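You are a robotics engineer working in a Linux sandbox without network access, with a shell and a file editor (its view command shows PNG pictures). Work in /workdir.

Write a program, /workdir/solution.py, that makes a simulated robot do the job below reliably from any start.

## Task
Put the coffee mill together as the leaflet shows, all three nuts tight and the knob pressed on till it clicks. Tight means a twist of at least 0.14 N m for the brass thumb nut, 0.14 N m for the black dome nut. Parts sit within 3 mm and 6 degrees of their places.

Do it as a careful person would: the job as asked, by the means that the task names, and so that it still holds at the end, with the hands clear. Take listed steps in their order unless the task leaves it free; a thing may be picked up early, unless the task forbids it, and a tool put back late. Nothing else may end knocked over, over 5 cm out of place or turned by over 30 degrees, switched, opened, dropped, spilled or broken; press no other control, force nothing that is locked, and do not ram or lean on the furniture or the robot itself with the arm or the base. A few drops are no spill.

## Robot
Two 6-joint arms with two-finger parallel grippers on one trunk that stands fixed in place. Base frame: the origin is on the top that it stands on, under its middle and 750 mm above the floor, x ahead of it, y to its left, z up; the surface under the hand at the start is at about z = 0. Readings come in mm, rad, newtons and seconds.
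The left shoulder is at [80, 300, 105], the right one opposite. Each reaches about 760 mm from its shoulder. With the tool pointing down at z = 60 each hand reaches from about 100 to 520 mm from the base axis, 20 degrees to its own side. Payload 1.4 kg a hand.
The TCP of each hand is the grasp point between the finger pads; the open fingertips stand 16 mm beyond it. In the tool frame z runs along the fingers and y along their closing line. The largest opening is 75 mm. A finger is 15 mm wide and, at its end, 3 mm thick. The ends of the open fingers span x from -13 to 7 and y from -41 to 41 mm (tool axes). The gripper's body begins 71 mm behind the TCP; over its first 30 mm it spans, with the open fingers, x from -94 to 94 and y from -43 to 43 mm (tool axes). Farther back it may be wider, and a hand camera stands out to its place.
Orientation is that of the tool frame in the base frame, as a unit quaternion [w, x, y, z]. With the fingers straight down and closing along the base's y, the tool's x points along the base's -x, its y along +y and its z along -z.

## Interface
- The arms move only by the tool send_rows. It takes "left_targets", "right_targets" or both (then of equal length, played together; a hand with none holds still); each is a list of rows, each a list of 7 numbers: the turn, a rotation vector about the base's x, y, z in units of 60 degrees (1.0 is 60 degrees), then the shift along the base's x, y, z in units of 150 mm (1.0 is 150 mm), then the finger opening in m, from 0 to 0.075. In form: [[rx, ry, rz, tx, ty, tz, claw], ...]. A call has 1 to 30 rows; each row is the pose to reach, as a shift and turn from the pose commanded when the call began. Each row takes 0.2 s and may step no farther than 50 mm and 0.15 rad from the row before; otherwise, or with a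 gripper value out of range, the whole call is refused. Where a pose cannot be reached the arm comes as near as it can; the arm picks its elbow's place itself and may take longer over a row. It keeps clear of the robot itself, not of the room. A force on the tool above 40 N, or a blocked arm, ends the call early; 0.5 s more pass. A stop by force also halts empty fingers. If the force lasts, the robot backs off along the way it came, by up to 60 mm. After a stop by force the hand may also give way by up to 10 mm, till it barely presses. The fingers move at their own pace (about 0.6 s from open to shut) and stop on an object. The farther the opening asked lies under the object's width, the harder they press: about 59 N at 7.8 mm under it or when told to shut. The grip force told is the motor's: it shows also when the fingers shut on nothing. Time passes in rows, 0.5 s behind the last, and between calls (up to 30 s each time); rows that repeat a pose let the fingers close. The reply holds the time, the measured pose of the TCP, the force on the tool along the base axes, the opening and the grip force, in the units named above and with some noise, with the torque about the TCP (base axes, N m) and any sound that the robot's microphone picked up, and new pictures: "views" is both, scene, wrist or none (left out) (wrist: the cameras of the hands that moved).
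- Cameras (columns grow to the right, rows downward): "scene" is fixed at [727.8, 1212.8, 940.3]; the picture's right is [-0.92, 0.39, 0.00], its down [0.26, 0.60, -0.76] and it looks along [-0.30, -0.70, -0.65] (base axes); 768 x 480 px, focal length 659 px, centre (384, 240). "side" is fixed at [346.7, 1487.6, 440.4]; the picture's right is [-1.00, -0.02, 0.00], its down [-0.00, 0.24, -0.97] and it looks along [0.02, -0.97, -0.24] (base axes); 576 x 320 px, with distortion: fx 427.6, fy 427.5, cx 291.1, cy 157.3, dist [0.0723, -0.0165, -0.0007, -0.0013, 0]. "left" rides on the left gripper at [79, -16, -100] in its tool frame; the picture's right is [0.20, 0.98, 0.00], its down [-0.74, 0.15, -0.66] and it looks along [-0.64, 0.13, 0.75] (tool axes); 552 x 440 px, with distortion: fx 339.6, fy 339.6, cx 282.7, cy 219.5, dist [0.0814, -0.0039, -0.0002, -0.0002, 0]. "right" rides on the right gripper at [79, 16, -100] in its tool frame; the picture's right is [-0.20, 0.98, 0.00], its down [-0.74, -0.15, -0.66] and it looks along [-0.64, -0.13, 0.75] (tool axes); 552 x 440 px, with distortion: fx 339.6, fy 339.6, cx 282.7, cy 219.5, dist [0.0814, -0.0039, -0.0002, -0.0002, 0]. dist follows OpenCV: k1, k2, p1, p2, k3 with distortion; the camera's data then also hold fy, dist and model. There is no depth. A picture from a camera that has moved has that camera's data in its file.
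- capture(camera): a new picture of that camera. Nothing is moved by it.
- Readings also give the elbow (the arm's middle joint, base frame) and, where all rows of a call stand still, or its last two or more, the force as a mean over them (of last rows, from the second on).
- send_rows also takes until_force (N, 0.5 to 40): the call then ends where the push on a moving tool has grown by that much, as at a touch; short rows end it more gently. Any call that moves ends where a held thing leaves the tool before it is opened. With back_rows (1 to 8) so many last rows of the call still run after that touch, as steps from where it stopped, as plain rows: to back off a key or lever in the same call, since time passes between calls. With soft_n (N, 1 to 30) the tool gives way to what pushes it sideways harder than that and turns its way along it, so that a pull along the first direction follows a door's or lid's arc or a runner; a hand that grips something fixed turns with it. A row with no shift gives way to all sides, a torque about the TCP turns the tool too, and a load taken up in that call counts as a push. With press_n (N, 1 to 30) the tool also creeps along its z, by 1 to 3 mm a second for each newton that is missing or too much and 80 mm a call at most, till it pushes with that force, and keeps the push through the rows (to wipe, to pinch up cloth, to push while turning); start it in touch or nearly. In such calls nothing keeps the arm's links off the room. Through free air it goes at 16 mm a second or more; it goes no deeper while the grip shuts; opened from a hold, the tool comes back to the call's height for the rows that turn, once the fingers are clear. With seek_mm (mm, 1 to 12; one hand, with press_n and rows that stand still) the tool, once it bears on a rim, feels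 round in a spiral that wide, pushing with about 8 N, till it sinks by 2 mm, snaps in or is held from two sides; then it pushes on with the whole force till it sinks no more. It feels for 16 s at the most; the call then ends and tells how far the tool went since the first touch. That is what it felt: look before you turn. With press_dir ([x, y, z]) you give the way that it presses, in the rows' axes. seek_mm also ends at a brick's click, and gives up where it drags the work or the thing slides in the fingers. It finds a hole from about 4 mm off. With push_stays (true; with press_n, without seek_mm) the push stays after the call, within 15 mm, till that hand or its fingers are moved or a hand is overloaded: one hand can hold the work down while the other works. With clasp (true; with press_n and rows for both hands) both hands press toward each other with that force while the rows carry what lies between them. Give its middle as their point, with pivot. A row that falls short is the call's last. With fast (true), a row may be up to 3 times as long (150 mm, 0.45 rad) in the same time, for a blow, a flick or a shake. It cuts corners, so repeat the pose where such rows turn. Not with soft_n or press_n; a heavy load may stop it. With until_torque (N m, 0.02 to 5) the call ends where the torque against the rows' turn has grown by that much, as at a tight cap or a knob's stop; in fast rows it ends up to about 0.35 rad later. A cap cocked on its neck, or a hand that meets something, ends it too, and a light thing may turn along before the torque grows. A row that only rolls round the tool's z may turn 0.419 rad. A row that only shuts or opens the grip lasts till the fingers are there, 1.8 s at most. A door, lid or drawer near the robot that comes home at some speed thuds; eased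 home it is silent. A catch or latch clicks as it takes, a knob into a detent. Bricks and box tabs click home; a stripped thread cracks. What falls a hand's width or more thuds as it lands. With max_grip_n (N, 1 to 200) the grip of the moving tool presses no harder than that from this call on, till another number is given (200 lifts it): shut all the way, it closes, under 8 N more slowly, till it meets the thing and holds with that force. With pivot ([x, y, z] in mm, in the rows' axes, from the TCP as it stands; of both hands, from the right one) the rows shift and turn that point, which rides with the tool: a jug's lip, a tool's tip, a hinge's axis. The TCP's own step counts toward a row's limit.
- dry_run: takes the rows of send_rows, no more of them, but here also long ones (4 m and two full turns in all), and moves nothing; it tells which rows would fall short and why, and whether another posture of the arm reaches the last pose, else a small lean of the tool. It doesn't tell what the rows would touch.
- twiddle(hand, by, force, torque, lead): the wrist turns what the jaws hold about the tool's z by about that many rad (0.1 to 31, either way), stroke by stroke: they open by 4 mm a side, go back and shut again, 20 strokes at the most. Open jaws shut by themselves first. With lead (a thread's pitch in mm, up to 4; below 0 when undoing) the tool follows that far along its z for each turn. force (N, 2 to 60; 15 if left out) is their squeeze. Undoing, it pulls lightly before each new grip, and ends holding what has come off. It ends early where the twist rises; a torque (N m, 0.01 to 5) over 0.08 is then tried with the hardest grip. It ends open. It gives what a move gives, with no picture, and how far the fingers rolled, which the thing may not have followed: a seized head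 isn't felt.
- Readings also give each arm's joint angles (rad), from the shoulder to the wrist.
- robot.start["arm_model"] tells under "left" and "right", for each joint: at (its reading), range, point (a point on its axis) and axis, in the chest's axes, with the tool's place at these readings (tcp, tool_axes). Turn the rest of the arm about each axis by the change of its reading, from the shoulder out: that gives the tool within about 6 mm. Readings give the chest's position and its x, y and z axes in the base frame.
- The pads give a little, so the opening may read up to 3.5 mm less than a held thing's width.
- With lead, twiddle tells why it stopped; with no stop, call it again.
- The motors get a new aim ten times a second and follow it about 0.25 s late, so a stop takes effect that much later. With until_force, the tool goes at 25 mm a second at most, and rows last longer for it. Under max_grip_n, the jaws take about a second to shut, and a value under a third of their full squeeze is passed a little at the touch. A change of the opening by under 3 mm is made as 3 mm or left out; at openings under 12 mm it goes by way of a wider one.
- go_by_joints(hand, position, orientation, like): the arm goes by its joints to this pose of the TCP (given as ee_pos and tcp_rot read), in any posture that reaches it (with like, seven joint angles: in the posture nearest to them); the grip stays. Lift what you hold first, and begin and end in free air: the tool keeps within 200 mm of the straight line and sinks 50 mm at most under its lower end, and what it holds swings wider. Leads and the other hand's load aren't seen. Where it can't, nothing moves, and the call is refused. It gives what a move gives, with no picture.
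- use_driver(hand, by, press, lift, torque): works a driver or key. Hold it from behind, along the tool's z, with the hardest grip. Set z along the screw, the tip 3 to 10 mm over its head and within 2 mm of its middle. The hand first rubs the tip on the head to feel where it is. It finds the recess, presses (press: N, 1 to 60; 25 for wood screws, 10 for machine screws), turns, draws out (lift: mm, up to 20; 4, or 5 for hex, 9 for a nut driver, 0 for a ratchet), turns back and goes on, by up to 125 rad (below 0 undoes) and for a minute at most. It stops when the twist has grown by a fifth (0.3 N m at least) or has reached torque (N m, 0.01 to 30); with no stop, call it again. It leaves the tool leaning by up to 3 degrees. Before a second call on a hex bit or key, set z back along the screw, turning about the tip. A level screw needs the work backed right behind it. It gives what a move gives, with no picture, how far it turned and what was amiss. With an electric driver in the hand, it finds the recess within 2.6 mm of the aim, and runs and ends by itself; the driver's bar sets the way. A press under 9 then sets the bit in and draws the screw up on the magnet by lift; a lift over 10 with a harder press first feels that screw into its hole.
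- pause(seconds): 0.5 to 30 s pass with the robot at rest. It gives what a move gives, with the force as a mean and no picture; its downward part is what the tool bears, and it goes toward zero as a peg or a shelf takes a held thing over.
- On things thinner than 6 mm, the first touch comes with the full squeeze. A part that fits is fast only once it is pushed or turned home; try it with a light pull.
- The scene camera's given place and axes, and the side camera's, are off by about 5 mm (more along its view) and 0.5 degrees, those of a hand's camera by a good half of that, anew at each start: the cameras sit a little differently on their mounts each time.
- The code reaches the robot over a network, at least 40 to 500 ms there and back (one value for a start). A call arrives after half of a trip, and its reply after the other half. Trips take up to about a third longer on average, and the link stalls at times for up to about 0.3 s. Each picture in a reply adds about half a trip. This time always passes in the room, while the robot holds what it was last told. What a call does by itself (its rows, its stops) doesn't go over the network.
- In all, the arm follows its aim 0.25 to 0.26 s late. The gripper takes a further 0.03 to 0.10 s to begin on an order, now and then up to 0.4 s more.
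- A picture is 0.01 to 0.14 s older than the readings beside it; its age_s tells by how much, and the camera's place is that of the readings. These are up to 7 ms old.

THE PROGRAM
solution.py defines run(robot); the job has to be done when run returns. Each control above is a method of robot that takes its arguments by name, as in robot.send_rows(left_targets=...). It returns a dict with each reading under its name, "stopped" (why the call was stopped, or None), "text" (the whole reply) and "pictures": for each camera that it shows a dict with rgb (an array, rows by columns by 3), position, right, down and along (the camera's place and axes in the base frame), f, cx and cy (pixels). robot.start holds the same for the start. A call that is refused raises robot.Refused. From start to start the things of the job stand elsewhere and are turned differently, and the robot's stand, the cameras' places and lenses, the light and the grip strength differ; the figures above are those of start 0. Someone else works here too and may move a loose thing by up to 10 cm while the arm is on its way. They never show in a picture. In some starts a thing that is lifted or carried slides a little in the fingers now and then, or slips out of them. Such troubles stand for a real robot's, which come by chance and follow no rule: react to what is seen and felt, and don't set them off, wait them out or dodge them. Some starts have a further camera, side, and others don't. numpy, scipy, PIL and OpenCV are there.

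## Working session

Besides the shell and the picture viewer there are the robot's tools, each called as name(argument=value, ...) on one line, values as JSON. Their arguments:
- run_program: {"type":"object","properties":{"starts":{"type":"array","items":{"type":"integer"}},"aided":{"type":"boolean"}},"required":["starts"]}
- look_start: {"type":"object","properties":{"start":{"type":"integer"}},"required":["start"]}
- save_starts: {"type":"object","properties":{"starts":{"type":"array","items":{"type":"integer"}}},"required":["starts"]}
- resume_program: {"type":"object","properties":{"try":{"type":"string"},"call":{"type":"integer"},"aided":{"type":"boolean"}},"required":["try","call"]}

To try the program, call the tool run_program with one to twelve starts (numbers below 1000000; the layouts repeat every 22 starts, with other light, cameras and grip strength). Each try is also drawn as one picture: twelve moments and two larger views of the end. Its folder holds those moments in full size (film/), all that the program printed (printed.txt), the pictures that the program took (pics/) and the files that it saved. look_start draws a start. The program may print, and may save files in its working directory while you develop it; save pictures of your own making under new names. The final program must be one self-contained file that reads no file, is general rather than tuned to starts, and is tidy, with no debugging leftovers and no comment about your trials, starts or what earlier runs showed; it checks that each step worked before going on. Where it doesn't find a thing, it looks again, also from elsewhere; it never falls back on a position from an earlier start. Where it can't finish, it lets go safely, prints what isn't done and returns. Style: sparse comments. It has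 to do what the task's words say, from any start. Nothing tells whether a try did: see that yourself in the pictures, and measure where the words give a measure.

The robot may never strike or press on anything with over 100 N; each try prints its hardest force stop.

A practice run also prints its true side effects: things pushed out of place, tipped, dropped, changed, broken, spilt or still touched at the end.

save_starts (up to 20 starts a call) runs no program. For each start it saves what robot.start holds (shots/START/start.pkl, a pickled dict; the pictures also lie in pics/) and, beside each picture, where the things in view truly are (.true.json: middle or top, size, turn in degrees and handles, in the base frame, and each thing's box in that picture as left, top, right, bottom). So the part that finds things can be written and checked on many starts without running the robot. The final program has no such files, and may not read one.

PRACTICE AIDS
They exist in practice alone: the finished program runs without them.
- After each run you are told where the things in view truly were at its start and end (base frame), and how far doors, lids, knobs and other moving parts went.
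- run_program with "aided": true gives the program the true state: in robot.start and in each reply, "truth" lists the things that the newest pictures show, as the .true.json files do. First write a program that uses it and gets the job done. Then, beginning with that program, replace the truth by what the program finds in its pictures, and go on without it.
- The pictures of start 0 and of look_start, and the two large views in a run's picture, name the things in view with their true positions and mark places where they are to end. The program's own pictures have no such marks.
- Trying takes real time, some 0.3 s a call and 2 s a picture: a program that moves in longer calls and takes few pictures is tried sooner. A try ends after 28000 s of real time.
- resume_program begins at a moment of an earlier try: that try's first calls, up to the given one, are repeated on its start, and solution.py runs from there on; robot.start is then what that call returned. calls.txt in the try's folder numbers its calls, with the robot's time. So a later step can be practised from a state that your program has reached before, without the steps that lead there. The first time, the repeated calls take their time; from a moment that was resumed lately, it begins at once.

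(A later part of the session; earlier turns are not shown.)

```bash
cd /workdir && cat src/30_vision.py src/40_belief.py src/50_arm.py
```

```text
# ---------------------------------------------------------------- pictures

class Picture:
    def __init__(self, data):
        self.rgb = np.ascontiguousarray(data["rgb"])
        self.size = self.rgb.shape[1::-1]
        self.focal = vec(data["f"], data.get("fy", data["f"]))
        self.centre = vec(data["cx"], data["cy"])
        self.dist = np.array(data.get("dist", np.zeros(5)), float)
        u, _, v = np.linalg.svd(np.array([data["right"], data["down"], data["along"]], float).T)
        self.given = pose(data["position"], u @ v)
        self.tone = cv2.GaussianBlur(np.log(self.rgb.astype(np.float32) + 24), (0, 0), 0.6)
        self.maps = {}

    def project(self, P):
        x = P[..., :2] / np.maximum(P[..., 2:], 1.0)
        r2 = np.minimum(np.sum(x * x, -1, keepdims=True), 2.0)
        return x * (1 + r2 * (self.dist[0] + r2 * self.dist[1])) * self.focal + self.centre

    def rays(self, uv):
        x = y = (np.asarray(uv, float) - self.centre) / self.focal
        for _ in range(4):
            r2 = np.sum(x * x, -1, keepdims=True)
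            x = y / (1 + r2 * (self.dist[0] + r2 * self.dist[1]))
        return unit(np.concatenate([x, np.ones_like(x[..., :1])], -1))

    def within(self, uv, margin=3):
        return np.all((uv > margin) & (uv < np.array(self.size) - 1 - margin), -1)

    def sample(self, image, uv):
        grid = uv.reshape(len(uv), -1, 2).astype(np.float32)
        out = cv2.remap(image, grid, None, cv2.INTER_LINEAR, borderMode=cv2.BORDER_REPLICATE)
        return out.reshape(uv.shape[:-1] + image.shape[2:])

    def edge_maps(self, slack):
        """For each of 12 directions, how near each pixel is to an edge of that direction."""
        if 0 not in self.maps:
            gx, gy = (cv2.Sobel(self.tone, -1, i, 1 - i, scale=1 / 8) for i in (1, 0))
            xx, yy, xy = (cv2.GaussianBlur((a * b).mean(2), (0, 0), 0.6) for a, b in ((gx, gx), (gy, gy), (gx, gy)))
            power, angle = np.hypot(xx - yy, 2 * xy), 0.5 * np.arctan2(2 * xy, xx - yy)
            crest = np.minimum(power / (cv2.dilate(power, np.ones((3, 3))) + 1e-9), 1)
            strength = power / (power + FAINT ** 2) * crest
            self.maps[0] = [(strength * np.exp(-(wrap(angle - k * PI / 12, PI) / 0.27) ** 2)).astype(np.float32)
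                            for k in range(12)]
        if slack not in self.maps:
            disc = cv2.getStructuringElement(cv2.MORPH_ELLIPSE, (2 * slack + 1,) * 2)
            near = np.array([cv2.GaussianBlur(cv2.dilate(m, disc), (0, 0), 0.4 + 0.5 * slack) for m in self.maps[0]])
            self.maps[slack] = near - 0.8 * near.mean(0)
        return self.maps[slack]


FAINT = 0.018


class Outline:
    """The visible edge points of a solid that lies at pose T in a picture's camera axes."""

    def __init__(self, pic, solid, T, screens=(), most=500):
        k, rim = solid.outline(inv(T)[:3, 3])
        self.pic, self.P, self.T = pic, solid.P[k], solid.T[k]
        uv, _, scale = self.place(T)
        weight = solid.length[k] * scale * np.where(rim, 1.0, 0.6)
        self.whole = weight.sum()
        C = apply(T, self.P)
        keep = np.flatnonzero(pic.within(uv) & (C[:, 2] > 20) & (scale > 0.15 * pic.focal[0] / C[:, 2]))
        for other, at, grow in screens:
            back = inv(at)
            keep = keep[~other.hides(apply(back, C[keep]), back[:3, 3], grow)]
        skip = max(1, -(-len(keep) // most))
        keep = keep[::skip]
        self.index, self.P, self.T, self.weight = k[keep], self.P[keep], self.T[keep], weight[keep] * skip
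        self.shown = self.weight.sum()

    def place(self, T):
        C = apply(T, self.P)
        uv = self.pic.project(C)
        along = (self.pic.project(C + 0.1 * self.T @ T[:3, :3].T) - uv) * 10
        return uv, unit(along)[:, ::-1] * [1, -1], np.linalg.norm(along, axis=1)

    def slide(self, T, reach, slack):
        """How well the outline meets edges for every shift of up to `reach` pixels."""
        uv, normal, _ = self.place(T)
        maps = self.pic.edge_maps(slack)
        bins = np.round(np.arctan2(normal[:, 1], normal[:, 0]) * 12 / PI).astype(int) % 12
        n, (w, h) = 2 * reach + 1, self.pic.size
        score = np.zeros((n, n), np.float32)
        for (u, v), b, weight in zip(np.round(uv).astype(int) - reach, bins, self.weight):
            u0, v0, u1, v1 = max(u, 0), max(v, 0), min(u + n, w), min(v + n, h)
            if u1 > u0 and v1 > v0:
                score[v0 - v:v1 - v, u0 - u:u1 - u] += maps[b, v0:v1, u0:u1] * np.float32(weight)
        return score / max(self.shown, 1e-6)

    def edges_near(self, uv, normal, reach):
        """Offsets and strengths of the edges that cross each point's normal."""
        s = np.arange(-reach - 1, reach + 1.01, 0.5)
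        side = normal[:, ::-1] * [1, -1]
        lines = [self.pic.sample(self.pic.tone, (uv + side * t)[:, None] + normal[:, None] * s[:, None])
                 for t in (-1.5, 0, 1.5)]
        line = sum(lines) / 3
        g = np.sqrt(np.mean((line[:, 2:] - line[:, :-2]) ** 2, 2))
        askew = np.sqrt(np.mean((lines[2] - lines[0]) ** 2, 2))[:, 2:-2] / 3
        a, b, c = g[:, :-2], g[:, 1:-1], g[:, 2:]
        peak = (b >= a) & (b > c)
        offset = s[2:-2] + 0.25 * (a - c) / np.minimum(a - 2 * b + c, -1e-9) * peak
        return offset, peak * b ** 2 / (b ** 2 + FAINT ** 2) * np.exp(-(askew / (0.45 * b + 0.004)) ** 2)

    def equations(self, T, width):
        """Jacobian, offsets and weights of the points against their best edges."""
        uv, normal, _ = self.place(T)
        offset, strength = self.edges_near(uv, normal, math.ceil(2.5 * width))
        liking = strength * np.exp(-0.5 * (offset / width) ** 2)
        best = liking.argmax(1)[:, None]
        offset, liking = (np.take_along_axis(a, best, 1)[:, 0] for a in (offset, liking))
        C = apply(T, self.P)
        g = np.stack([np.sum((self.pic.project(C + 0.05 * a) - uv) * normal, 1) * 20 for a in T[:3, :3].T], 1)
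        return np.hstack([g, np.cross(self.P, g)]), offset, liking


class Fit:
    """A solid's pose in camera axes, refined on the edges from a start pose under a prior."""

    def __init__(self, pic, solid, start, prior, cov, screens=(), widths=(4, 2.5, 1.5, 1.0)):
        self.solid, self.focal = solid, pic.focal[0]
        self.T, self.score, self.shown, self.part, self.info = start, 0.0, 0.0, 0.0, np.zeros((6, 6))
        stiff = np.linalg.inv(cov)
        for n, width in enumerate(widths):
            if n % 2 == 0:
                self.outline = line = Outline(pic, solid, self.T, screens)
                if len(line.P) < 6:
                    return
            for _ in range(3):
                J, offset, liking = line.equations(self.T, width)
                w = line.weight * liking / (liking + 0.15) / (12 * (0.4 * width) ** 2)
                self.info, pull = J.T @ (J * w[:, None]), J.T @ (w * offset)
                d = np.linalg.solve(self.info + stiff, pull + stiff @ twist(self.T, prior))
                self.T, self.pull = step(self.T, d), pull - self.info @ d
        self.score = float(line.weight @ liking / line.shown)
        self.shown, self.part = line.shown, min(1.0, line.shown / line.whole)
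        d = twist(prior, self.T)
        self.surprise = float(d @ stiff @ d)

    def blunted(self):
        """The fit's information and pull, allowing for the flaws of model and lens."""
        middle = apply(self.T, self.outline.P.mean(0))
        far, size = norm(middle), self.outline.P.std(0).max() * 2 + 1
        pixel, ray = far / self.focal, self.T[:3, :3].T @ unit(middle)
        flaw = 0.002 + (0.15 + 0.2 * pixel) / size
        cov = spread(0.08 + 0.25 * pixel, flaw / DEG)
        cov[:3, :3] += np.outer(ray, ray) * (far * flaw) ** 2
        A = adjoint(pose(self.outline.P.mean(0)))
        cov = A @ cov @ A.T
        cov[5, 5] += 1e3 * (self.solid.turns == 0)
        soften = np.linalg.inv(np.eye(6) + self.info @ cov)
        info = soften @ self.info
        return (info + info.T) / 2, soften @ self.pull


def peaks(score, count, apart=3):
    top = score >= cv2.dilate(score, np.ones((2 * apart + 1,) * 2))
    v, u = np.nonzero(top)
    order = np.argsort(-score[v, u])[:count]
    return [(score[v[i], u[i]], vec(u[i], v[i]) - len(score) // 2) for i in order]




def locate(pic, solid, T, cov, screens, rng):
    """The best fit of a solid that is expected at T, with this covariance; None where it is out of sight."""
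    middle = apply(T, solid.middle)
    if middle[2] < 20:
        return None
    screens = [(other, at, grow) for other, at, grow in screens if overlaps(solid, T, other, at)]
    line = Outline(pic, solid, T, screens, 200)
    if len(line.P) < 8 or line.shown < 0.12 * line.whole:
        return None
    P = line.P[::max(1, len(line.P) // 20)]
    uv = pic.project(apply(T, P))
    J = np.stack([(pic.project(apply(step(T, 1e-3 * a), P)) - uv) * 1e3 for a in np.eye(6)], 2)
    H = J.mean(0)
    S = H @ cov @ H.T + np.eye(2)
    gain = cov @ H.T @ np.linalg.inv(S)
    rest = cov - gain @ H @ cov
    blur = math.sqrt(np.einsum("nij,jk,nik->", J, rest, J) / len(P))
    reach = min(70, math.ceil(3 * math.sqrt(np.linalg.eigvalsh(S)[1])))
    values, axes = np.linalg.eigh(rest)
    starts = []
    for k in range(min(24, 1 + int(max(blur - 2, 0) ** 2))):
        d = axes @ (np.sqrt(np.maximum(values, 0)) * rng.normal(size=6)) * (k > 0)
        line = Outline(pic, solid, step(T, d), screens, 150) if k else line
        for score, shift in peaks(line.slide(step(T, d), reach, 1 if blur < 1.5 else 2), 3):
            starts.append((score - 0.006 * shift @ np.linalg.solve(S, shift), step(T, d + gain @ shift)))
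    starts.sort(key=lambda s: -s[0])
    starts = [T] + [start for score, start in starts[:4] if score > 0.7 * starts[0][0]]
    widths = (4, 2.5, 1.5, 1.0) if blur > 1.5 else (2.5, 1.5, 1.2, 1.0)
    fits = [f for f in (Fit(pic, solid, start, T, cov, screens, widths) for start in starts) if f.shown]
    return max(fits, key=lambda f: f.score - 0.004 * f.surprise, default=None)


def overlaps(solid, T, other, at):
    a, b = apply(T, solid.middle), apply(at, other.middle)
    if norm(b) - other.radius > norm(a) + solid.radius:
        return False
    span = sum(math.asin(min(1, r / norm(c))) if r < norm(c) else PI for r, c in ((solid.radius, a), (other.radius, b)))
    return math.acos(min(1, max(-1, unit(a) @ unit(b)))) < span


# ---------------------------------------------------------------- what is believed, and how surely

NODES = 44


class Uncertain:
    """A pose together with how it depends on the errors of all nodes."""

    def __init__(self, T, J=None):
        self.T, self.J = T, np.zeros((6, 6 * NODES)) if J is None else J

    def __matmul__(self, other):
        if isinstance(other, Uncertain):
            return Uncertain(self.T @ other.T, adjoint(inv(other.T)) @ self.J + other.J)
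        return Uncertain(self.T @ other, adjoint(inv(other)) @ self.J)

    def inverse(self):
        return Uncertain(inv(self.T), -adjoint(self.T) @ self.J)


class Node:
    def __init__(self, index):
        self.at, self.T, self.total = slice(6 * index, 6 * index + 6), np.eye(4), np.zeros(6)

    def value(self):
        U = Uncertain(self.T)
        U.J[:, self.at] = np.eye(6)
        return U


class Belief:
    """A Kalman filter over poses: the links of both arms, the cameras and all things."""

    def __init__(self):
        self.nodes, self.cov = [], np.zeros((6 * NODES, 6 * NODES))

    def add(self, cov, T=None):
        node = Node(len(self.nodes))
        self.nodes.append(node)
        self.reset(node, node.T if T is None else T, cov)
        return node

    def reset(self, node, T, cov):
        self.assign(node, Uncertain(T))
        self.loosen(node, cov)

    def assign(self, node, U):
        rows = U.J @ self.cov
        node.T, self.cov[node.at], self.cov[:, node.at] = U.T, rows, rows.T
        self.cov[node.at, node.at] = rows @ U.J.T

    def loosen(self, node, cov):
        self.cov[node.at, node.at] += cov

    def fade(self, node, keep, cov):
        U = node.value()
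        self.assign(node, Uncertain(step(np.eye(4), keep * twist(np.eye(4), node.T)), keep * U.J))
        self.loosen(node, (1 - keep ** 2) * cov)

    def spread(self, U):
        return U.J @ self.cov @ U.J.T

    def surprise(self, U, T, info, pull=0.0):
        S = self.spread(U)
        g = pull + info @ twist(U.T, T)
        return float(g @ np.linalg.pinv(info + info @ S @ info, 1e-12, True) @ g)

    def update(self, U, T, info, pull=0.0):
        """Take in that U was measured as T, with this information matrix."""
        across = self.cov @ U.J.T
        gain = across @ np.linalg.inv(np.eye(6) + info @ U.J @ across)
        change = gain @ (pull + info @ twist(U.T, T))
        self.cov -= gain @ info @ across.T
        self.cov = (self.cov + self.cov.T) / 2
        for node in self.nodes:
            node.T, node.total = step(node.T, change[node.at]), node.total + change[node.at]

    def tell(self, U, T, mm, deg):
        self.update(U, T, np.diag(1 / np.diag(spread(mm, deg))))


# ---------------------------------------------------------------- the arms

DOWN = np.diag([-1.0, 1.0, -1.0])
UPPER, FORE, CROOK = 264.03, math.hypot(244.98, 60.03), math.atan2(60.03, 244.98)
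FLANGE = pose((-44, 0, -166.3), DOWN)
STIFFNESS = vec(80, 80, 80, 10.5, 10.5, 10) * 1000
FRICTION = vec(2, 3, 4, 4, 4, 5) / 1000
LEVER = vec(350, 350, 350, 240, 170, 90)
WANDER = adjoint(pose((0, 0, -80))) @ spread(0.9, 0.25) @ adjoint(pose((0, 0, -80))).T
FREE = np.inf
RAISED = vec(0, -0.35, 1.3, 1.2, 0, 0)


class Stuck(Exception):
    """A step could not be done."""


class Slipped(Stuck):
    """A held part has left the fingers."""


def links(q):
    a, b, c, d = rz(q[0]), ry(q[1]), ry(q[2] - PI / 2), ry(q[3] - PI / 2)
    return [pose(a[:, 0] * 20, a), pose(b[:, 2] * UPPER, b), pose(c @ (244.98, 0, 60.03), c), pose(d[:, 2] * -74, d),
            pose(R=rx(q[4])), pose(R=rz(q[5])) @ FLANGE]


def sag_terms(q):
    """Rows of: link, axis and how much of each unknown sag this posture brings about."""
    lean, fore = q[1] + q[2] + q[3] - PI, math.sin(q[1] + q[2] - CROOK)
    return [(0, 2, q[0]), (1, 1, math.sin(q[1])), (1, 1, fore), (2, 1, fore), (3, 1, math.sin(lean)),
            (4, 0, math.cos(lean) * math.sin(q[4]))]


def hand_turn(heading, lean=0.0, bank=0.0):
    """Tool axes for fingers that point down, leant forward along the heading and banked across it."""
    return rz(heading) @ ry(-lean) @ rz(bank) @ DOWN


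def quaternion_turn(q):
    return Rotation.from_quat(np.roll(q, -1)).as_matrix()


class Arm:
    """One arm. Joint values q are as read; poses are where the tool truly is believed to be."""

    def __init__(self, robot, name, belief):
        self.robot, self.name, self.belief = robot, name, belief
        self.side = 1 if name == "left" else -1
        start = robot.start
        model = start["arm_model"][name]
        self.base = pose(np.add(start["chest position"], [*model["point"][0][:2], 0]).round())
        self.lo, self.hi = np.sort([self.from_readings(v) for v in np.transpose(model["range"])], 0)
        self.errors = [belief.add(spread(mm, deg)) for mm, deg in (
            ((7, 7, 3), (0.5, 0.8, 1.3)), ((4, 1, 2), (0.3, 1.3, 0.3)), (2, (0.3, 1.3, 0.3)),
            ((3, 1, 2), (0.3, 2.2, 0.3)), (1.5, (2.2, 0.3, 0.3)), (1, (0.3, 0.3, 2.2)), ((1.5, 1.5, 3), 0.3))]
        self.sag = belief.add(spread(vec(0.25, 0.6, 0.5) * DEG, (0.5, 0.6, 0.6)))
        self.wander = belief.add(WANDER)
        self.read(start)
        self.aim, self.bias, self.visited, self.opening = self.q, np.zeros(6), self.q, OPEN
        self.held, self.held_width, self.load, self.heard = None, 0.0, 0.0, ""
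        self.rest = RAISED + vec(1.1 if name == "left" else -0.5, 0, 0, 0, 0, 0)
        mount = inv(self.forward(self.q)) @ Picture(start["pictures"][name]).given
        self.mount = belief.add(spread((1.9, 1.9, 3.5), 0.35), mount)

    def from_readings(self, j):
        return vec(-self.side * j[0], j[1], j[3], j[4], self.side * (j[5] - PI / 2), self.side * j[6])

    def read(self, reply):
        q = self.from_readings(reply[self.name + "_joint angles"])
        J = self.jacobian(q)[:3]
        miss = np.subtract(reply[self.name + "_ee_pos"], self.forward(q)[:3, 3])
        self.q = q + J.T @ np.linalg.solve(J @ J.T + 1e4 * np.eye(3), miss)
        self.width, self.squeeze = reply[self.name + "_width"], reply[self.name + "_grip_force"]
        self.force = np.array(reply.get(self.name + "_mean force", reply[self.name + "_force"]))
        self.torque = np.array(reply[self.name + "_torque"])

    def frames(self, q, corrected=False):
        T, out = self.base, []
        bend = np.zeros((7, 3))
        if corrected:
            for (link, axis, share), size in zip(sag_terms(q), self.sag.total):
                bend[link, axis] += share * size
        for k, link in enumerate(links(q) + [np.eye(4)]):
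            if corrected:
                T = T @ self.errors[k].T @ pose(R=rot(bend[k])) if k < 5 else T @ self.errors[k].T
            out.append(T)
            T = T @ link
        return out

    def forward(self, q):
        return self.frames(q)[-1]

    def jacobian(self, q, point=None):
        frames = np.array(self.frames(q))
        axes = frames[range(6), :3, (2, 1, 1, 1, 0, 2)]
        point = frames[-1, :3, 3] if point is None else point
        return np.vstack([np.cross(axes, point - frames[:6, :3, 3]).T, axes.T])

    def backward(self, T):
        """Joint values of the flawless arm for a pose, or for an array of poses."""
        M = T[..., :3, :3] * (-1, 1, -1)
        x, y, z = np.moveaxis(T[..., :3, 3] + M @ (44, 0, 166.3) - self.base[:3, 3], -1, 0)
        swing = np.arctan2(y, x)
        c, s = np.cos(swing)[..., None], np.sin(swing)[..., None]
        ahead, across = c * M[..., 0, :] + s * M[..., 1, :], c * M[..., 1, :] - s * M[..., 0, :]
        lean = np.arctan2(ahead[..., 2], M[..., 2, 2])
        x, z = np.hypot(x, y) - 20 + 74 * np.sin(lean), z + 74 * np.cos(lean)
        far = np.clip(np.hypot(x, z), 60, UPPER + FORE - 1e-3)
        shoulder = np.arctan2(x, z) - np.arccos((UPPER ** 2 + far ** 2 - FORE ** 2) / (2 * UPPER * far))
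        elbow = PI + CROOK - np.arccos((UPPER ** 2 + FORE ** 2 - far ** 2) / (2 * UPPER * FORE))
        return np.stack([swing, shoulder, elbow, lean + PI - shoulder - elbow,
                         -np.arcsin(np.clip(across[..., 2], -1, 1)), np.arctan2(across[..., 0], across[..., 1])], -1)

    def leeway(self, q):
        return np.minimum(np.minimum(q - self.lo, self.hi - q).min(-1), q[..., 2] - CROOK - 0.12)

    def strain(self, q):
        """How awkward a posture is; infinite near the joints' limits."""
        leeway = self.leeway(q)
        cost = 0.15 * q[..., 5] ** 2 + 0.6 * q[..., 4] ** 2 + 0.04 / np.maximum(leeway, 0.01)
        return np.where(leeway > 0.04, cost, np.inf)

    def place(self, q):
        return self.frames(q, True)[-1] @ self.wander.T

    def solve(self, T, margin=0.02):
        """The joint values that bring the tool to T, or None."""
        guess = T
        for n in range(3):
            q = self.backward(guess)
            if self.leeway(q) < margin - (0.2, 0.02, 0)[n]:
                return None
            if n < 2:
                guess = T @ inv(self.place(q)) @ self.forward(q)
        return q

    def tool(self):
        moved = norm((self.q - self.visited) * LEVER)
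        self.belief.fade(self.wander, math.exp(-moved / 700), WANDER)
        self.visited = self.q
        frames = self.frames(self.q, True)
        U, back = Uncertain(frames[-1]), inv(frames[-1])
        for node, T in zip(self.errors, frames):
            U.J[:, node.at] = adjoint(back @ T)
        for k, (link, axis, share) in enumerate(sag_terms(self.q)):
            U.J[:, self.sag.at.start + k] = share * U.J[:, self.errors[link].at.start + 3 + axis]
        return U @ self.wander.value()

    def camera(self):
        return self.tool() @ self.mount.value()

    @property
    def T(self):
        return self.place(self.q)

    def rows(self, aims, openings=None):
        rows, origin = [], self.forward(self.aim)
        for q, opening in zip(aims, openings or [self.opening] * len(aims)):
            T = self.forward(q)
            turn, shift = rotvec(T[:3, :3] @ origin[:3, :3].T) / (60 * DEG), (T[:3, 3] - origin[:3, 3]) / 150
            rows.append([*map(float, turn), *map(float, shift), opening / 1000])
        return {self.name + "_targets": rows}

    def allowed(self, path):
        """Whether the robot's own check lets the arm through these joint values, coming from above."""
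        top = RAISED + path[0] * (1, 0, 0, 0, 0, 1)
        aims = [*np.linspace(self.aim, top, 6)[1:], *np.linspace(top, path[0], 5)[1:], *path[1:]]
        return "meet" not in self.robot.dry_run(**self.rows(aims))["text"]

    def send(self, aims, openings=None, **options):
        """Play joint aims as rows. False if the call ended early."""
        aims = [np.clip(q, self.lo + 0.004, self.hi - 0.004) for q in aims]
        reply = self.robot.send_rows(**self.rows(aims, openings), **options)
        self.read(reply)
        self.aim, self.opening = aims[-1], openings[-1] if openings else self.opening
        self.heard += reply["text"]
        whole = not reply["stopped"] and "out of reach" not in reply["text"]
        if not whole:
            self.anchor(self.q + self.lead(self.q))
        if self.held and abs(self.width - self.held_width) > 5:
            raise Slipped(f"the {self.held.name} slipped out of the fingers")
        return whole

    def anchor(self, q):
        """Go to joint values by an absolute command, so that the aim is known exactly."""
        q = np.clip(q, self.lo + 0.01, self.hi - 0.01)
        T = self.forward(q)
        like = [-self.side * q[0], q[1], 0, q[2], q[3], self.side * q[4] + PI / 2, self.side * q[5]]
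        turn = np.roll(Rotation.from_matrix(T[:3, :3]).as_quat(), 1)
        try:
            self.read(self.robot.go_by_joints(hand=self.name, position=T[:3, 3].tolist(), orientation=turn.tolist(),
                                              like=[float(v) for v in like]))
            self.aim = q
        except self.robot.Refused:
            self.aim = self.q

    def play(self, aims, pace=40.0, **options):
        """Go through joint aims, at most `pace` mm a row."""
        rows, q = [], self.aim
        for goal in aims:
            n = max(1, math.ceil(norm((goal - q) * LEVER) / (1.5 * pace)))
            while True:
                way = [q + (goal - q) * k / n for k in range(n + 1)]
                poses = [self.forward(v) for v in way]
                steps = np.array([twist(a, b) for a, b in zip(poses, poses[1:])])
                worst = max(np.linalg.norm(steps[:, :3], axis=1).max() / pace,
                            np.linalg.norm(steps[:, 3:], axis=1).max() / min(0.14, 0.04 + pace / 100))
                if worst <= 1:
                    break
                n = max(n + 1, math.ceil(n * worst))
            rows, q = rows + way[1:], goal
        rows.append(rows[-1])
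        return all(self.send(rows[k:k + 30], **options) for k in range(0, len(rows), 30))

    def lead(self, q):
        """How far the aim must lead the joints to bear the load."""
        return self.bias + (self.jacobian(q)[2] * self.load / STIFFNESS if self.load else 0)

    def follow(self, path, pace=40.0, **options):
        """Go through joint values, aiming past each by what friction and load hold back."""
        aims = [b + self.lead(b) + FRICTION * np.tanh((b - a) / 0.002) for a, b in zip([self.q] + path, path)]
        return self.play(aims, pace, **options)

    def straight(self, start, goal, gap=12.0, margin=0.01):
        """Joint values along the straight way between two poses, or None."""
        w = rotvec(goal[:3, :3] @ start[:3, :3].T)
        d = goal[:3, 3] - start[:3, 3]
        n = max(1, math.ceil(max(norm(d), 150 * norm(w)) / gap))
        path = []
        for k in range(1, n + 1):
            path.append(self.solve(pose(start[:3, 3] + d * k / n, rot(w * k / n) @ start[:3, :3]), margin))
            if path[-1] is None:
                return None
        return path

    def line(self, goal, pace=12.0, **options):
        path = self.straight(self.T, goal, max(pace, 6.0) * 0.95, 0.005)
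        if path is None:
            raise Stuck(f"the {self.name} hand cannot reach")
        return self.follow(path, pace, **options)

    def miss(self, goal, point):
        return apply(goal, point) - apply(self.T, point)

    def settle(self, goal, within=0.5, point=(0, 0, 10), tries=3, counts=(1, 1, 1)):
        """Nudge the aim till a point of the tool is where the goal has it, along the axes that count."""
        for _ in range(tries):
            q = self.solve(goal, 0.005)
            if q is None or norm(self.miss(goal, point) * counts) < within and norm(twist(self.T, goal)[3:]) < 0.02:
                return
            error = np.clip(q - self.q, -0.03, 0.03)
            lead = np.clip(self.aim - self.q, -0.05, 0.05)
            wanted = self.bias + 0.7 * FRICTION * np.tanh(error / 0.001)
            lead = np.where((wanted - lead) * error > 0, wanted, lead)
            if not self.play([self.q + lead + 0.8 * error]):
                return
            self.bias = np.clip(self.bias + 0.15 * (self.aim - self.q - self.bias), -0.03, 0.03)

    def yielded(self, q, force, point):
        """How far the aim must lead the joints to press with this force at a point of the tool."""
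        return force @ self.jacobian(q, apply(self.forward(q), point))[:3] / STIFFNESS

    def jaws(self, opening, force=200):
        self.send([self.aim] * 4, [float(min(max(opening, 0.0), OPEN))] * 4, max_grip_n=force)
```

```bash
cd /workdir && cat src/60_world.py
```

```text
# ---------------------------------------------------------------- the table and what is on it

SEEN = 0.56
ON_TABLE = spread((3, 3, 0.1), (0.1, 0.1, 3))
SKIN = finger_skin()
MIDWAY = vec(0, -0.18, 1.5, 1.33, 0, 0)


def about(point, cov):
    A = adjoint(pose(point))
    return A @ cov @ A.T


class Thing:
    """A part, or the easel. Its pose counts from its parent: an arm, another thing or the table (None)."""

    def __init__(self, belief, name, solid):
        self.belief, self.name, self.kind, self.solid = belief, name, name.split()[0], solid
        self.node, self.parent, self.known, self.done = belief.add(ON_TABLE), None, False, False
        self.slack = ON_TABLE
        self.skin = solid.P[np.unique(np.round(solid.P / 6), axis=0, return_index=True)[1]]

    def tool(self):
        return self.node.value() if self.parent is None else self.parent.tool() @ self.node.value()

    @property
    def T(self):
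        return self.node.T if self.parent is None else self.parent.T @ self.node.T

    @property
    def middle(self):
        return apply(self.T, self.solid.middle)

    def hang(self, parent, slack):
        U = self.tool()
        self.belief.assign(self.node, U if parent is None else parent.tool().inverse() @ U)
        self.parent, self.slack = parent, slack

    def put(self, T, cov, parent=None, slack=ON_TABLE):
        self.belief.reset(self.node, T, cov)
        self.parent, self.slack, self.known = parent, slack, True

    def lay(self, T, mm):
        """Note that it lies on the table about as T has it."""
        tilt = min(self.solid.tilts, key=lambda t: abs(t - tilt_of(T)))
        yaw = bearing(T[:3, 2]) if math.sin(tilt) > 0.1 else bearing(T[:3, 1]) - PI / 2
        T = self.solid.resting(*apply(T, self.solid.middle)[:2], yaw, tilt)
        self.put(T, self.solid.sliding(T, mm, 4), None, self.solid.sliding(T, 3, 4))

    def on(self, other):
        return self is other or isinstance(self.parent, Thing) and self.parent.on(other)


def balls(arm, q, width):
    """Middles and radii of balls that cover an arm; the hand's come first, and their number."""
    frames = arm.frames(q, True)
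    y, half = -17.0 * arm.side, max(32.0, width / 2 + 8)
    hand = [(a, b, -79, 19) for a in (-78, -55, -32, -10) for b in np.linspace(-half, half, 5)]
    hand += [(87, y, -107, 21), (50, y, -112, 10), (15, y, -118, 10), (-44, 0, -118, 32), (-44, 0, -160, 32)]
    fingers = [np.c_[(SKIN + (0, width / 2, 0)) * (1, s, 1), np.zeros(len(SKIN))] for s in (1, -1)]
    hand = np.vstack(fingers + [hand])
    shoulder, elbow, wrist = (frames[k][:3, 3] for k in (1, 2, 3))
    P = np.vstack([apply(frames[6] @ arm.wander.T, hand[:, :3]), apply(frames[4], [(45, 0, 0), (70, 0, 0), (0, 0, 38)]),
                   np.linspace(wrist, elbow, 6), np.linspace(elbow, shoulder, 6)[1:4]])
    return P, np.r_[hand[:, 3], 33, 33, 33, 38, [42] * 8], len(hand) + 2


def outer_balls(arm, q, width):
    P, r, _ = balls(arm, q, width)
    some = (r > 0) | (np.arange(len(r)) % 5 == 0)
    return np.vstack([np.c_[P[some], np.maximum(r[some], 5)], [*arm.base[:3, 3], 60]])


def apart(a, b):
    return (cdist(a[:, :3], b[:, :3]) - a[:, 3:] - b[:, 3]).min()


def segment_distance(P, a, b):
    t = np.clip((P - a) @ (b - a) / ((b - a) @ (b - a)), 0, 1)
    return np.linalg.norm(P - a - t[:, None] * (b - a), axis=1)


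class World:
    def __init__(self, robot):
        self.robot, self.belief, self.solids = robot, Belief(), kit()
        self.left, self.right = self.arms = [Arm(robot, name, self.belief) for name in ("left", "right")]
        names = ["easel", "body", "drawer", "hopper", "lid", "block", "spindle", "crank", "ring", "wheel", "knob",
                 "dome", "nut 1", "nut 2"]
        self.things = {name: Thing(self.belief, name, self.solids[name.split()[0]]) for name in names}
        self.fixed = {name: self.belief.add(spread((4, 4, 8), 0.5), Picture(data).given)
                      for name, data in robot.start["pictures"].items() if name not in ("left", "right")}
        self.fingers = [Solid([finger(s)], 2) for s in (1, -1)]
        self.slide = Solid([box(*SLIDE)], 8, 4)
        self.jaws = Solid([finger(1, OPEN), finger(-1, OPEN)], 1)
        self.jaws.keep_edges(self.jaws.P[:, 2] > np.where(self.jaws.P[:, 0] > 0, -48, -40))
        self.rng = np.random.default_rng(1)

    def __getitem__(self, name):
        return self.things[name]

    def other(self, arm):
        return self.right if arm is self.left else self.left

    # ------------------------------------------------------------ room to move

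    def obstacles(self, arm=None, skip=()):
        return [(t.solid, t.T) for t in self.things.values()
                if t.known and t not in skip and (arm is None or t.parent is not arm)]

    def room(self, arm, path, width, load=None, obstacles=None, floor=0.0, alone=False):
        """The least gap between the arm, with a load (thing, pose in the tool), and anything else."""
        gap, points, radii = np.inf, [], []
        post = arm.base[:3, 3]
        for q in path:
            P, r, hand = balls(arm, q, width)
            if load:
                extra = apply(arm.place(q) @ load[1], load[0].skin)
                P, r, hand = np.vstack([extra, P]), np.r_[np.zeros(len(extra)), r], hand + len(extra)
            own = np.minimum(segment_distance(P[:hand], post * (1, 1, 0), post) - 58,
                             segment_distance(P[:hand], post, P[-4]) - 46)
            gap = min(gap, (own - r[:hand]).min())
            points.append(P)
            radii.append(r)
        P, r = np.vstack(points), np.concatenate(radii)
        other = self.other(arm)
        Q = outer_balls(other, other.rest if alone else other.q, other.width)
        near = np.all((P > Q[:, :3].min(0) - 150) & (P < Q[:, :3].max(0) + 150), 1)
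        if near.any():
            gap = min(gap, apart(np.c_[P, r][near], Q) - 10)
        gap = min(gap, (P[:, 2] - r).min() - floor, (np.hypot(P[:, 0], P[:, 1]) - r).min() - 52)
        for solid, T in self.obstacles(arm) if obstacles is None else obstacles:
            near = np.linalg.norm(P - apply(T, solid.middle), axis=1) - r < solid.radius + 40
            if near.any():
                gap = min(gap, (solid.distance(apply(inv(T), P[near])) - r[near]).min())
        return gap

    def carried(self, arm):
        return arm.held and (arm.held, arm.held.node.T)

    def route(self, arm, goal):
        """Joint values to pass on the way to a goal, high above the table where the way is long."""
        width, load, obstacles = max(arm.width, arm.opening), self.carried(arm), self.obstacles(arm)

        def room(*way):
            path = [q for a, b in zip(way, way[1:]) for q in np.linspace(a, b, 2 + int(norm((b - a) * LEVER) / 18))]
            return self.room(arm, path or way, width, load, obstacles)

        def raised(q, t):
            low, high = (v + q * (1, 0, 0, 0, 0, 1) for v in (MIDWAY, RAISED))
            return q + (low - q) * t if t <= 1 else low + (high - low) * (t - 1)

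        def lowest(q):
            T = arm.place(q)
            P = apply(T, [(0, 0, TIP), (87, 0, -107)])
            return min(P[0, 2], P[1, 2] - 21, apply(T @ load[1], load[0].skin)[:, 2].min() if load else np.inf)

        ends = room(arm.q), room(goal)
        need = [min(20.0, e - min(2.0, 0.3 * abs(e)) - 0.2) for e in ends]
        short = norm((goal - arm.q) * LEVER) < 160
        if short and room(arm.q, goal) > min(need):
            return [goal]
        levels = (0, 0.2, 0.4, 0.7, 1, 1.3, 1.6, 2)
        options = []
        for q, least in zip((arm.q, goal), need):
            high = [raised(q, t) for t in levels if t == 2 or lowest(raised(q, t)) > 135]
            options.append([(v, least) for v in high if room(q, v) > least])
        pairs = sorted(itertools.product(*(enumerate(o) for o in options)), key=lambda p: p[0][0] + p[1][0])
        for (_, (a, _)), (_, (b, _)) in pairs:
            if room(a, b) > min(20.0, room(a) - 2, room(b) - 2):
                return [a, b, goal]
        ways = []
        for q, least in zip((arm.q, goal), need):
            for k in range(150):
                via = np.clip(q + self.rng.normal(size=6) * (30 + k) / LEVER, arm.lo + 0.05, arm.hi - 0.05)
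                top = raised(via, 2)
                if arm.leeway(via) > 0.03 and room(via) > least and room(q, via, top) > least:
                    ways.append([via, top])
                    break
        if len(ways) == 2 and room(ways[0][1], ways[1][1]) > 10:
            return ways[0] + ways[1][::-1] + [goal]
        raise Stuck(f"no free way for the {arm.name} arm")

    def travel(self, arm, goal, alone=True):
        """Take the arm to joint values; the other arm first makes way unless both are at work."""
        if goal is None:
            raise Stuck(f"the {arm.name} hand cannot reach")
        if alone:
            self.park(self.other(arm))
        for _ in range(3):
            way = self.route(arm, goal)
            whole = arm.follow([b for a, b in zip([arm.q] + way, way) if b is goal or norm(b - a) > 0.01])
            if whole or norm((goal - arm.q) * LEVER) < 25:
                return
        raise Stuck(f"the {arm.name} arm is held up")

    def park(self, arm):
        if norm((arm.q - arm.rest) * LEVER) > 30:
            self.travel(arm, arm.rest, False)

    def rise(self, arm, height):
        """Lift the hand straight up, or as nearly so as the arm allows."""
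        for way in (UP, unit(UP - arm.T[:3, 2]), -arm.T[:3, 2]):
            for share in (1, 0.7):
                path = arm.straight(arm.T, shifted(arm.T, way * height * share), 9, 0.005)
                if path:
                    arm.follow(path, 10)
                    return

    def attach(self, arm, thing, point):
        """Note that the fingers have shut on a point of a thing, which centres and squares it."""
        thing.hang(arm, about(point, spread(1.2, 2.5)))
        arm.held, arm.held_width = thing, arm.width
        T = thing.node.T
        at_point = inv(T) @ pose(apply(T, point))
        A = adjoint(at_point)
        self.belief.loosen(thing.node, A @ spread((0.4, 2, 0.3), (1.5, 0.5, 2)) @ A.T)
        U, axis = thing.node.value() @ at_point, T[:3, 2]
        square = pose(U.T[:3, 3] * (1, 0, 1), rot(np.cross(axis, unit(axis * (1, 0, 1)))))
        self.belief.tell(U, square, (FREE, 0.3, FREE), (1.0 if abs(axis[1]) < 0.2 else FREE, FREE, FREE))

    def spin(self, yaw):
        """Note that the spindle has been turned so that the crank points about this way."""
        node = self["spindle"].node
        node.T = node.T @ flat(0, 0, yaw - yaw_of(self["crank"].T))
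        self.belief.loosen(node, spread(0.0, (0, 0, 10)))

    # ------------------------------------------------------------ looking

    def screens(self, camera, arm=None, skip=None):
        """What may hide a thing: (solid, pose in the camera's axes, margin)."""
        back = inv(camera)
        found = [(t.solid, back @ t.T, -0.3 if t.parent or skip and skip.parent else 1.0)
                 for t in self.things.values() if t.known and t is not skip]
        for a in self.arms:
            grow, tool = (0.6 if a is arm else 12), back @ a.T
            found += [(f, tool @ pose((0, s * a.width / 2, 0)), grow) for f, s in zip(self.fingers, (1, -1))]
            found.append((self.slide, tool, grow))
        return found

    def measure(self, pic, camera, thing, arm=None, slack=None, need=SEEN):
        """Refine a thing's pose, and the camera's, on one picture. Gives the fit, or None."""
        slack = thing.slack if slack is None else slack
        U = camera().inverse() @ thing.tool()
        fit = locate(pic, thing.solid, U.T, self.belief.spread(U) + slack, self.screens(camera().T, arm, thing),
                     self.rng)
        if fit is None or fit.score < need * thing.solid.crisp:
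            return None
        info, pull = fit.blunted()
        fit.moved = self.belief.surprise(U, fit.T, info, pull) > 18
        if fit.moved:
            self.belief.loosen(thing.node, slack)
        self.belief.update(U, fit.T, info, pull)
        return fit

    def snap(self, arm):
        return Picture(self.robot.capture(camera=arm.name)["pictures"][arm.name])

    def sight(self, pic, arm, thing):
        """Measure a thing; where it isn't as expected, allow for a greater shift."""
        return (self.measure(pic, arm.camera, thing, arm) or
                self.measure(pic, arm.camera, thing, arm, 16 * thing.slack, SEEN + 0.08))

    def look(self, arm, *things, keen=()):
        """Take a picture and refine what the hand holds, then the given things, large ones first."""
        pic, things = self.snap(arm), sorted({*things, *keen} - {arm.held}, key=lambda t: (-t.solid.radius, t.name))
        fits = {arm.held: self.sight(pic, arm, arm.held)} if arm.held else {}
        for t in things:
            if t.known:
                fits[t] = self.sight(pic, arm, t) if t in keen else self.measure(pic, arm.camera, t, arm)
        return fits

    def near(self, point):
        return [t for t in self.things.values() if t.known and t.name != "easel" and not (t.done and t.name == "ring")
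                and norm((t.middle - point) * (1, 1, 0.5)) < 130 + t.solid.radius]

    def watch(self, arm, part=None, surely=False):
        """Look at what the hand holds and, with a part of the mill given, at the mill."""
        mill = [t for t in self.things.values() if part and t.on(self["body"])]
        mill = [t for t in mill if t.name != "ring" or not self["hopper"].done]
        fits = self.look(arm, *mill, keen=[part] * surely)
        if surely and not any(fits.get(t) for t in mill) and not self.check(arm, self["body"]):
            raise Stuck("the mill is not where it was")

    def check(self, arm, thing):
        """Whether a thing is about where it was thought to be; if not, it counts as lost."""
        if self.look(arm, *self.near(thing.middle), keen=[thing]).get(thing):
            return True
        back, toward = arm.q, unit((thing.middle - arm.base[:3, 3]) * (1, 1, 0))
        for side in (0.7, -0.7):
            q = self.vantage(arm, thing.middle, rz(side) @ toward - 1.2 * UP, 130 + thing.solid.radius, [thing])
            if q is not None:
                self.travel(arm, q, False)
                if self.look(arm, *self.near(thing.middle), keen=[thing]).get(thing):
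                    self.travel(arm, back, False)
                    return True
        thing.known = False
        return False

    def vantage(self, arm, point, wish, far=190.0, skip=()):
        """A posture from which the hand camera sees a point, looking as nearly along `wish` as it can."""
        mount, options = arm.mount.T, []
        ray = mount[:3, :3] @ unit(vec(0, -0.3, 1))
        for heading, lean, d in itertools.product(np.arange(24) * PI / 12, np.arange(-30, 61, 10) * DEG, (1, 1.3, 1.7)):
            R = hand_turn(heading, lean)
            q = arm.solve(pose(point - R @ (mount[:3, 3] + ray * far * d), R), 0.06)
            if q is not None:
                options.append((math.acos(min(1, unit(wish) @ R @ ray)) + 0.5 * (d - 1) + 0.1 * arm.strain(q), q))
        obstacles, load = self.obstacles(arm), self.carried(arm)
        for _, q in sorted(options, key=lambda o: o[0]):
            eye = apply(arm.place(q), mount[:3, 3])
            if any(solid.hides(apply(inv(T), [point]), apply(inv(T), eye))[0] for solid, T in self.obstacles(arm, skip)):
                continue
            if self.room(arm, [q], max(arm.width, arm.opening), load, obstacles) > 14:
                return q
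        return None

    def gauge_camera(self, arm, pic):
        """Correct the hand camera's place by the outline of the open fingers."""
        U = arm.mount.value().inverse()
        fit = locate(pic, self.jaws, U.T, self.belief.spread(U) + spread(0.3, 0.1), (), self.rng)
        if fit and fit.score > 0.6:
            self.belief.update(U, fit.T, *fit.blunted())
            return True
        return False
```

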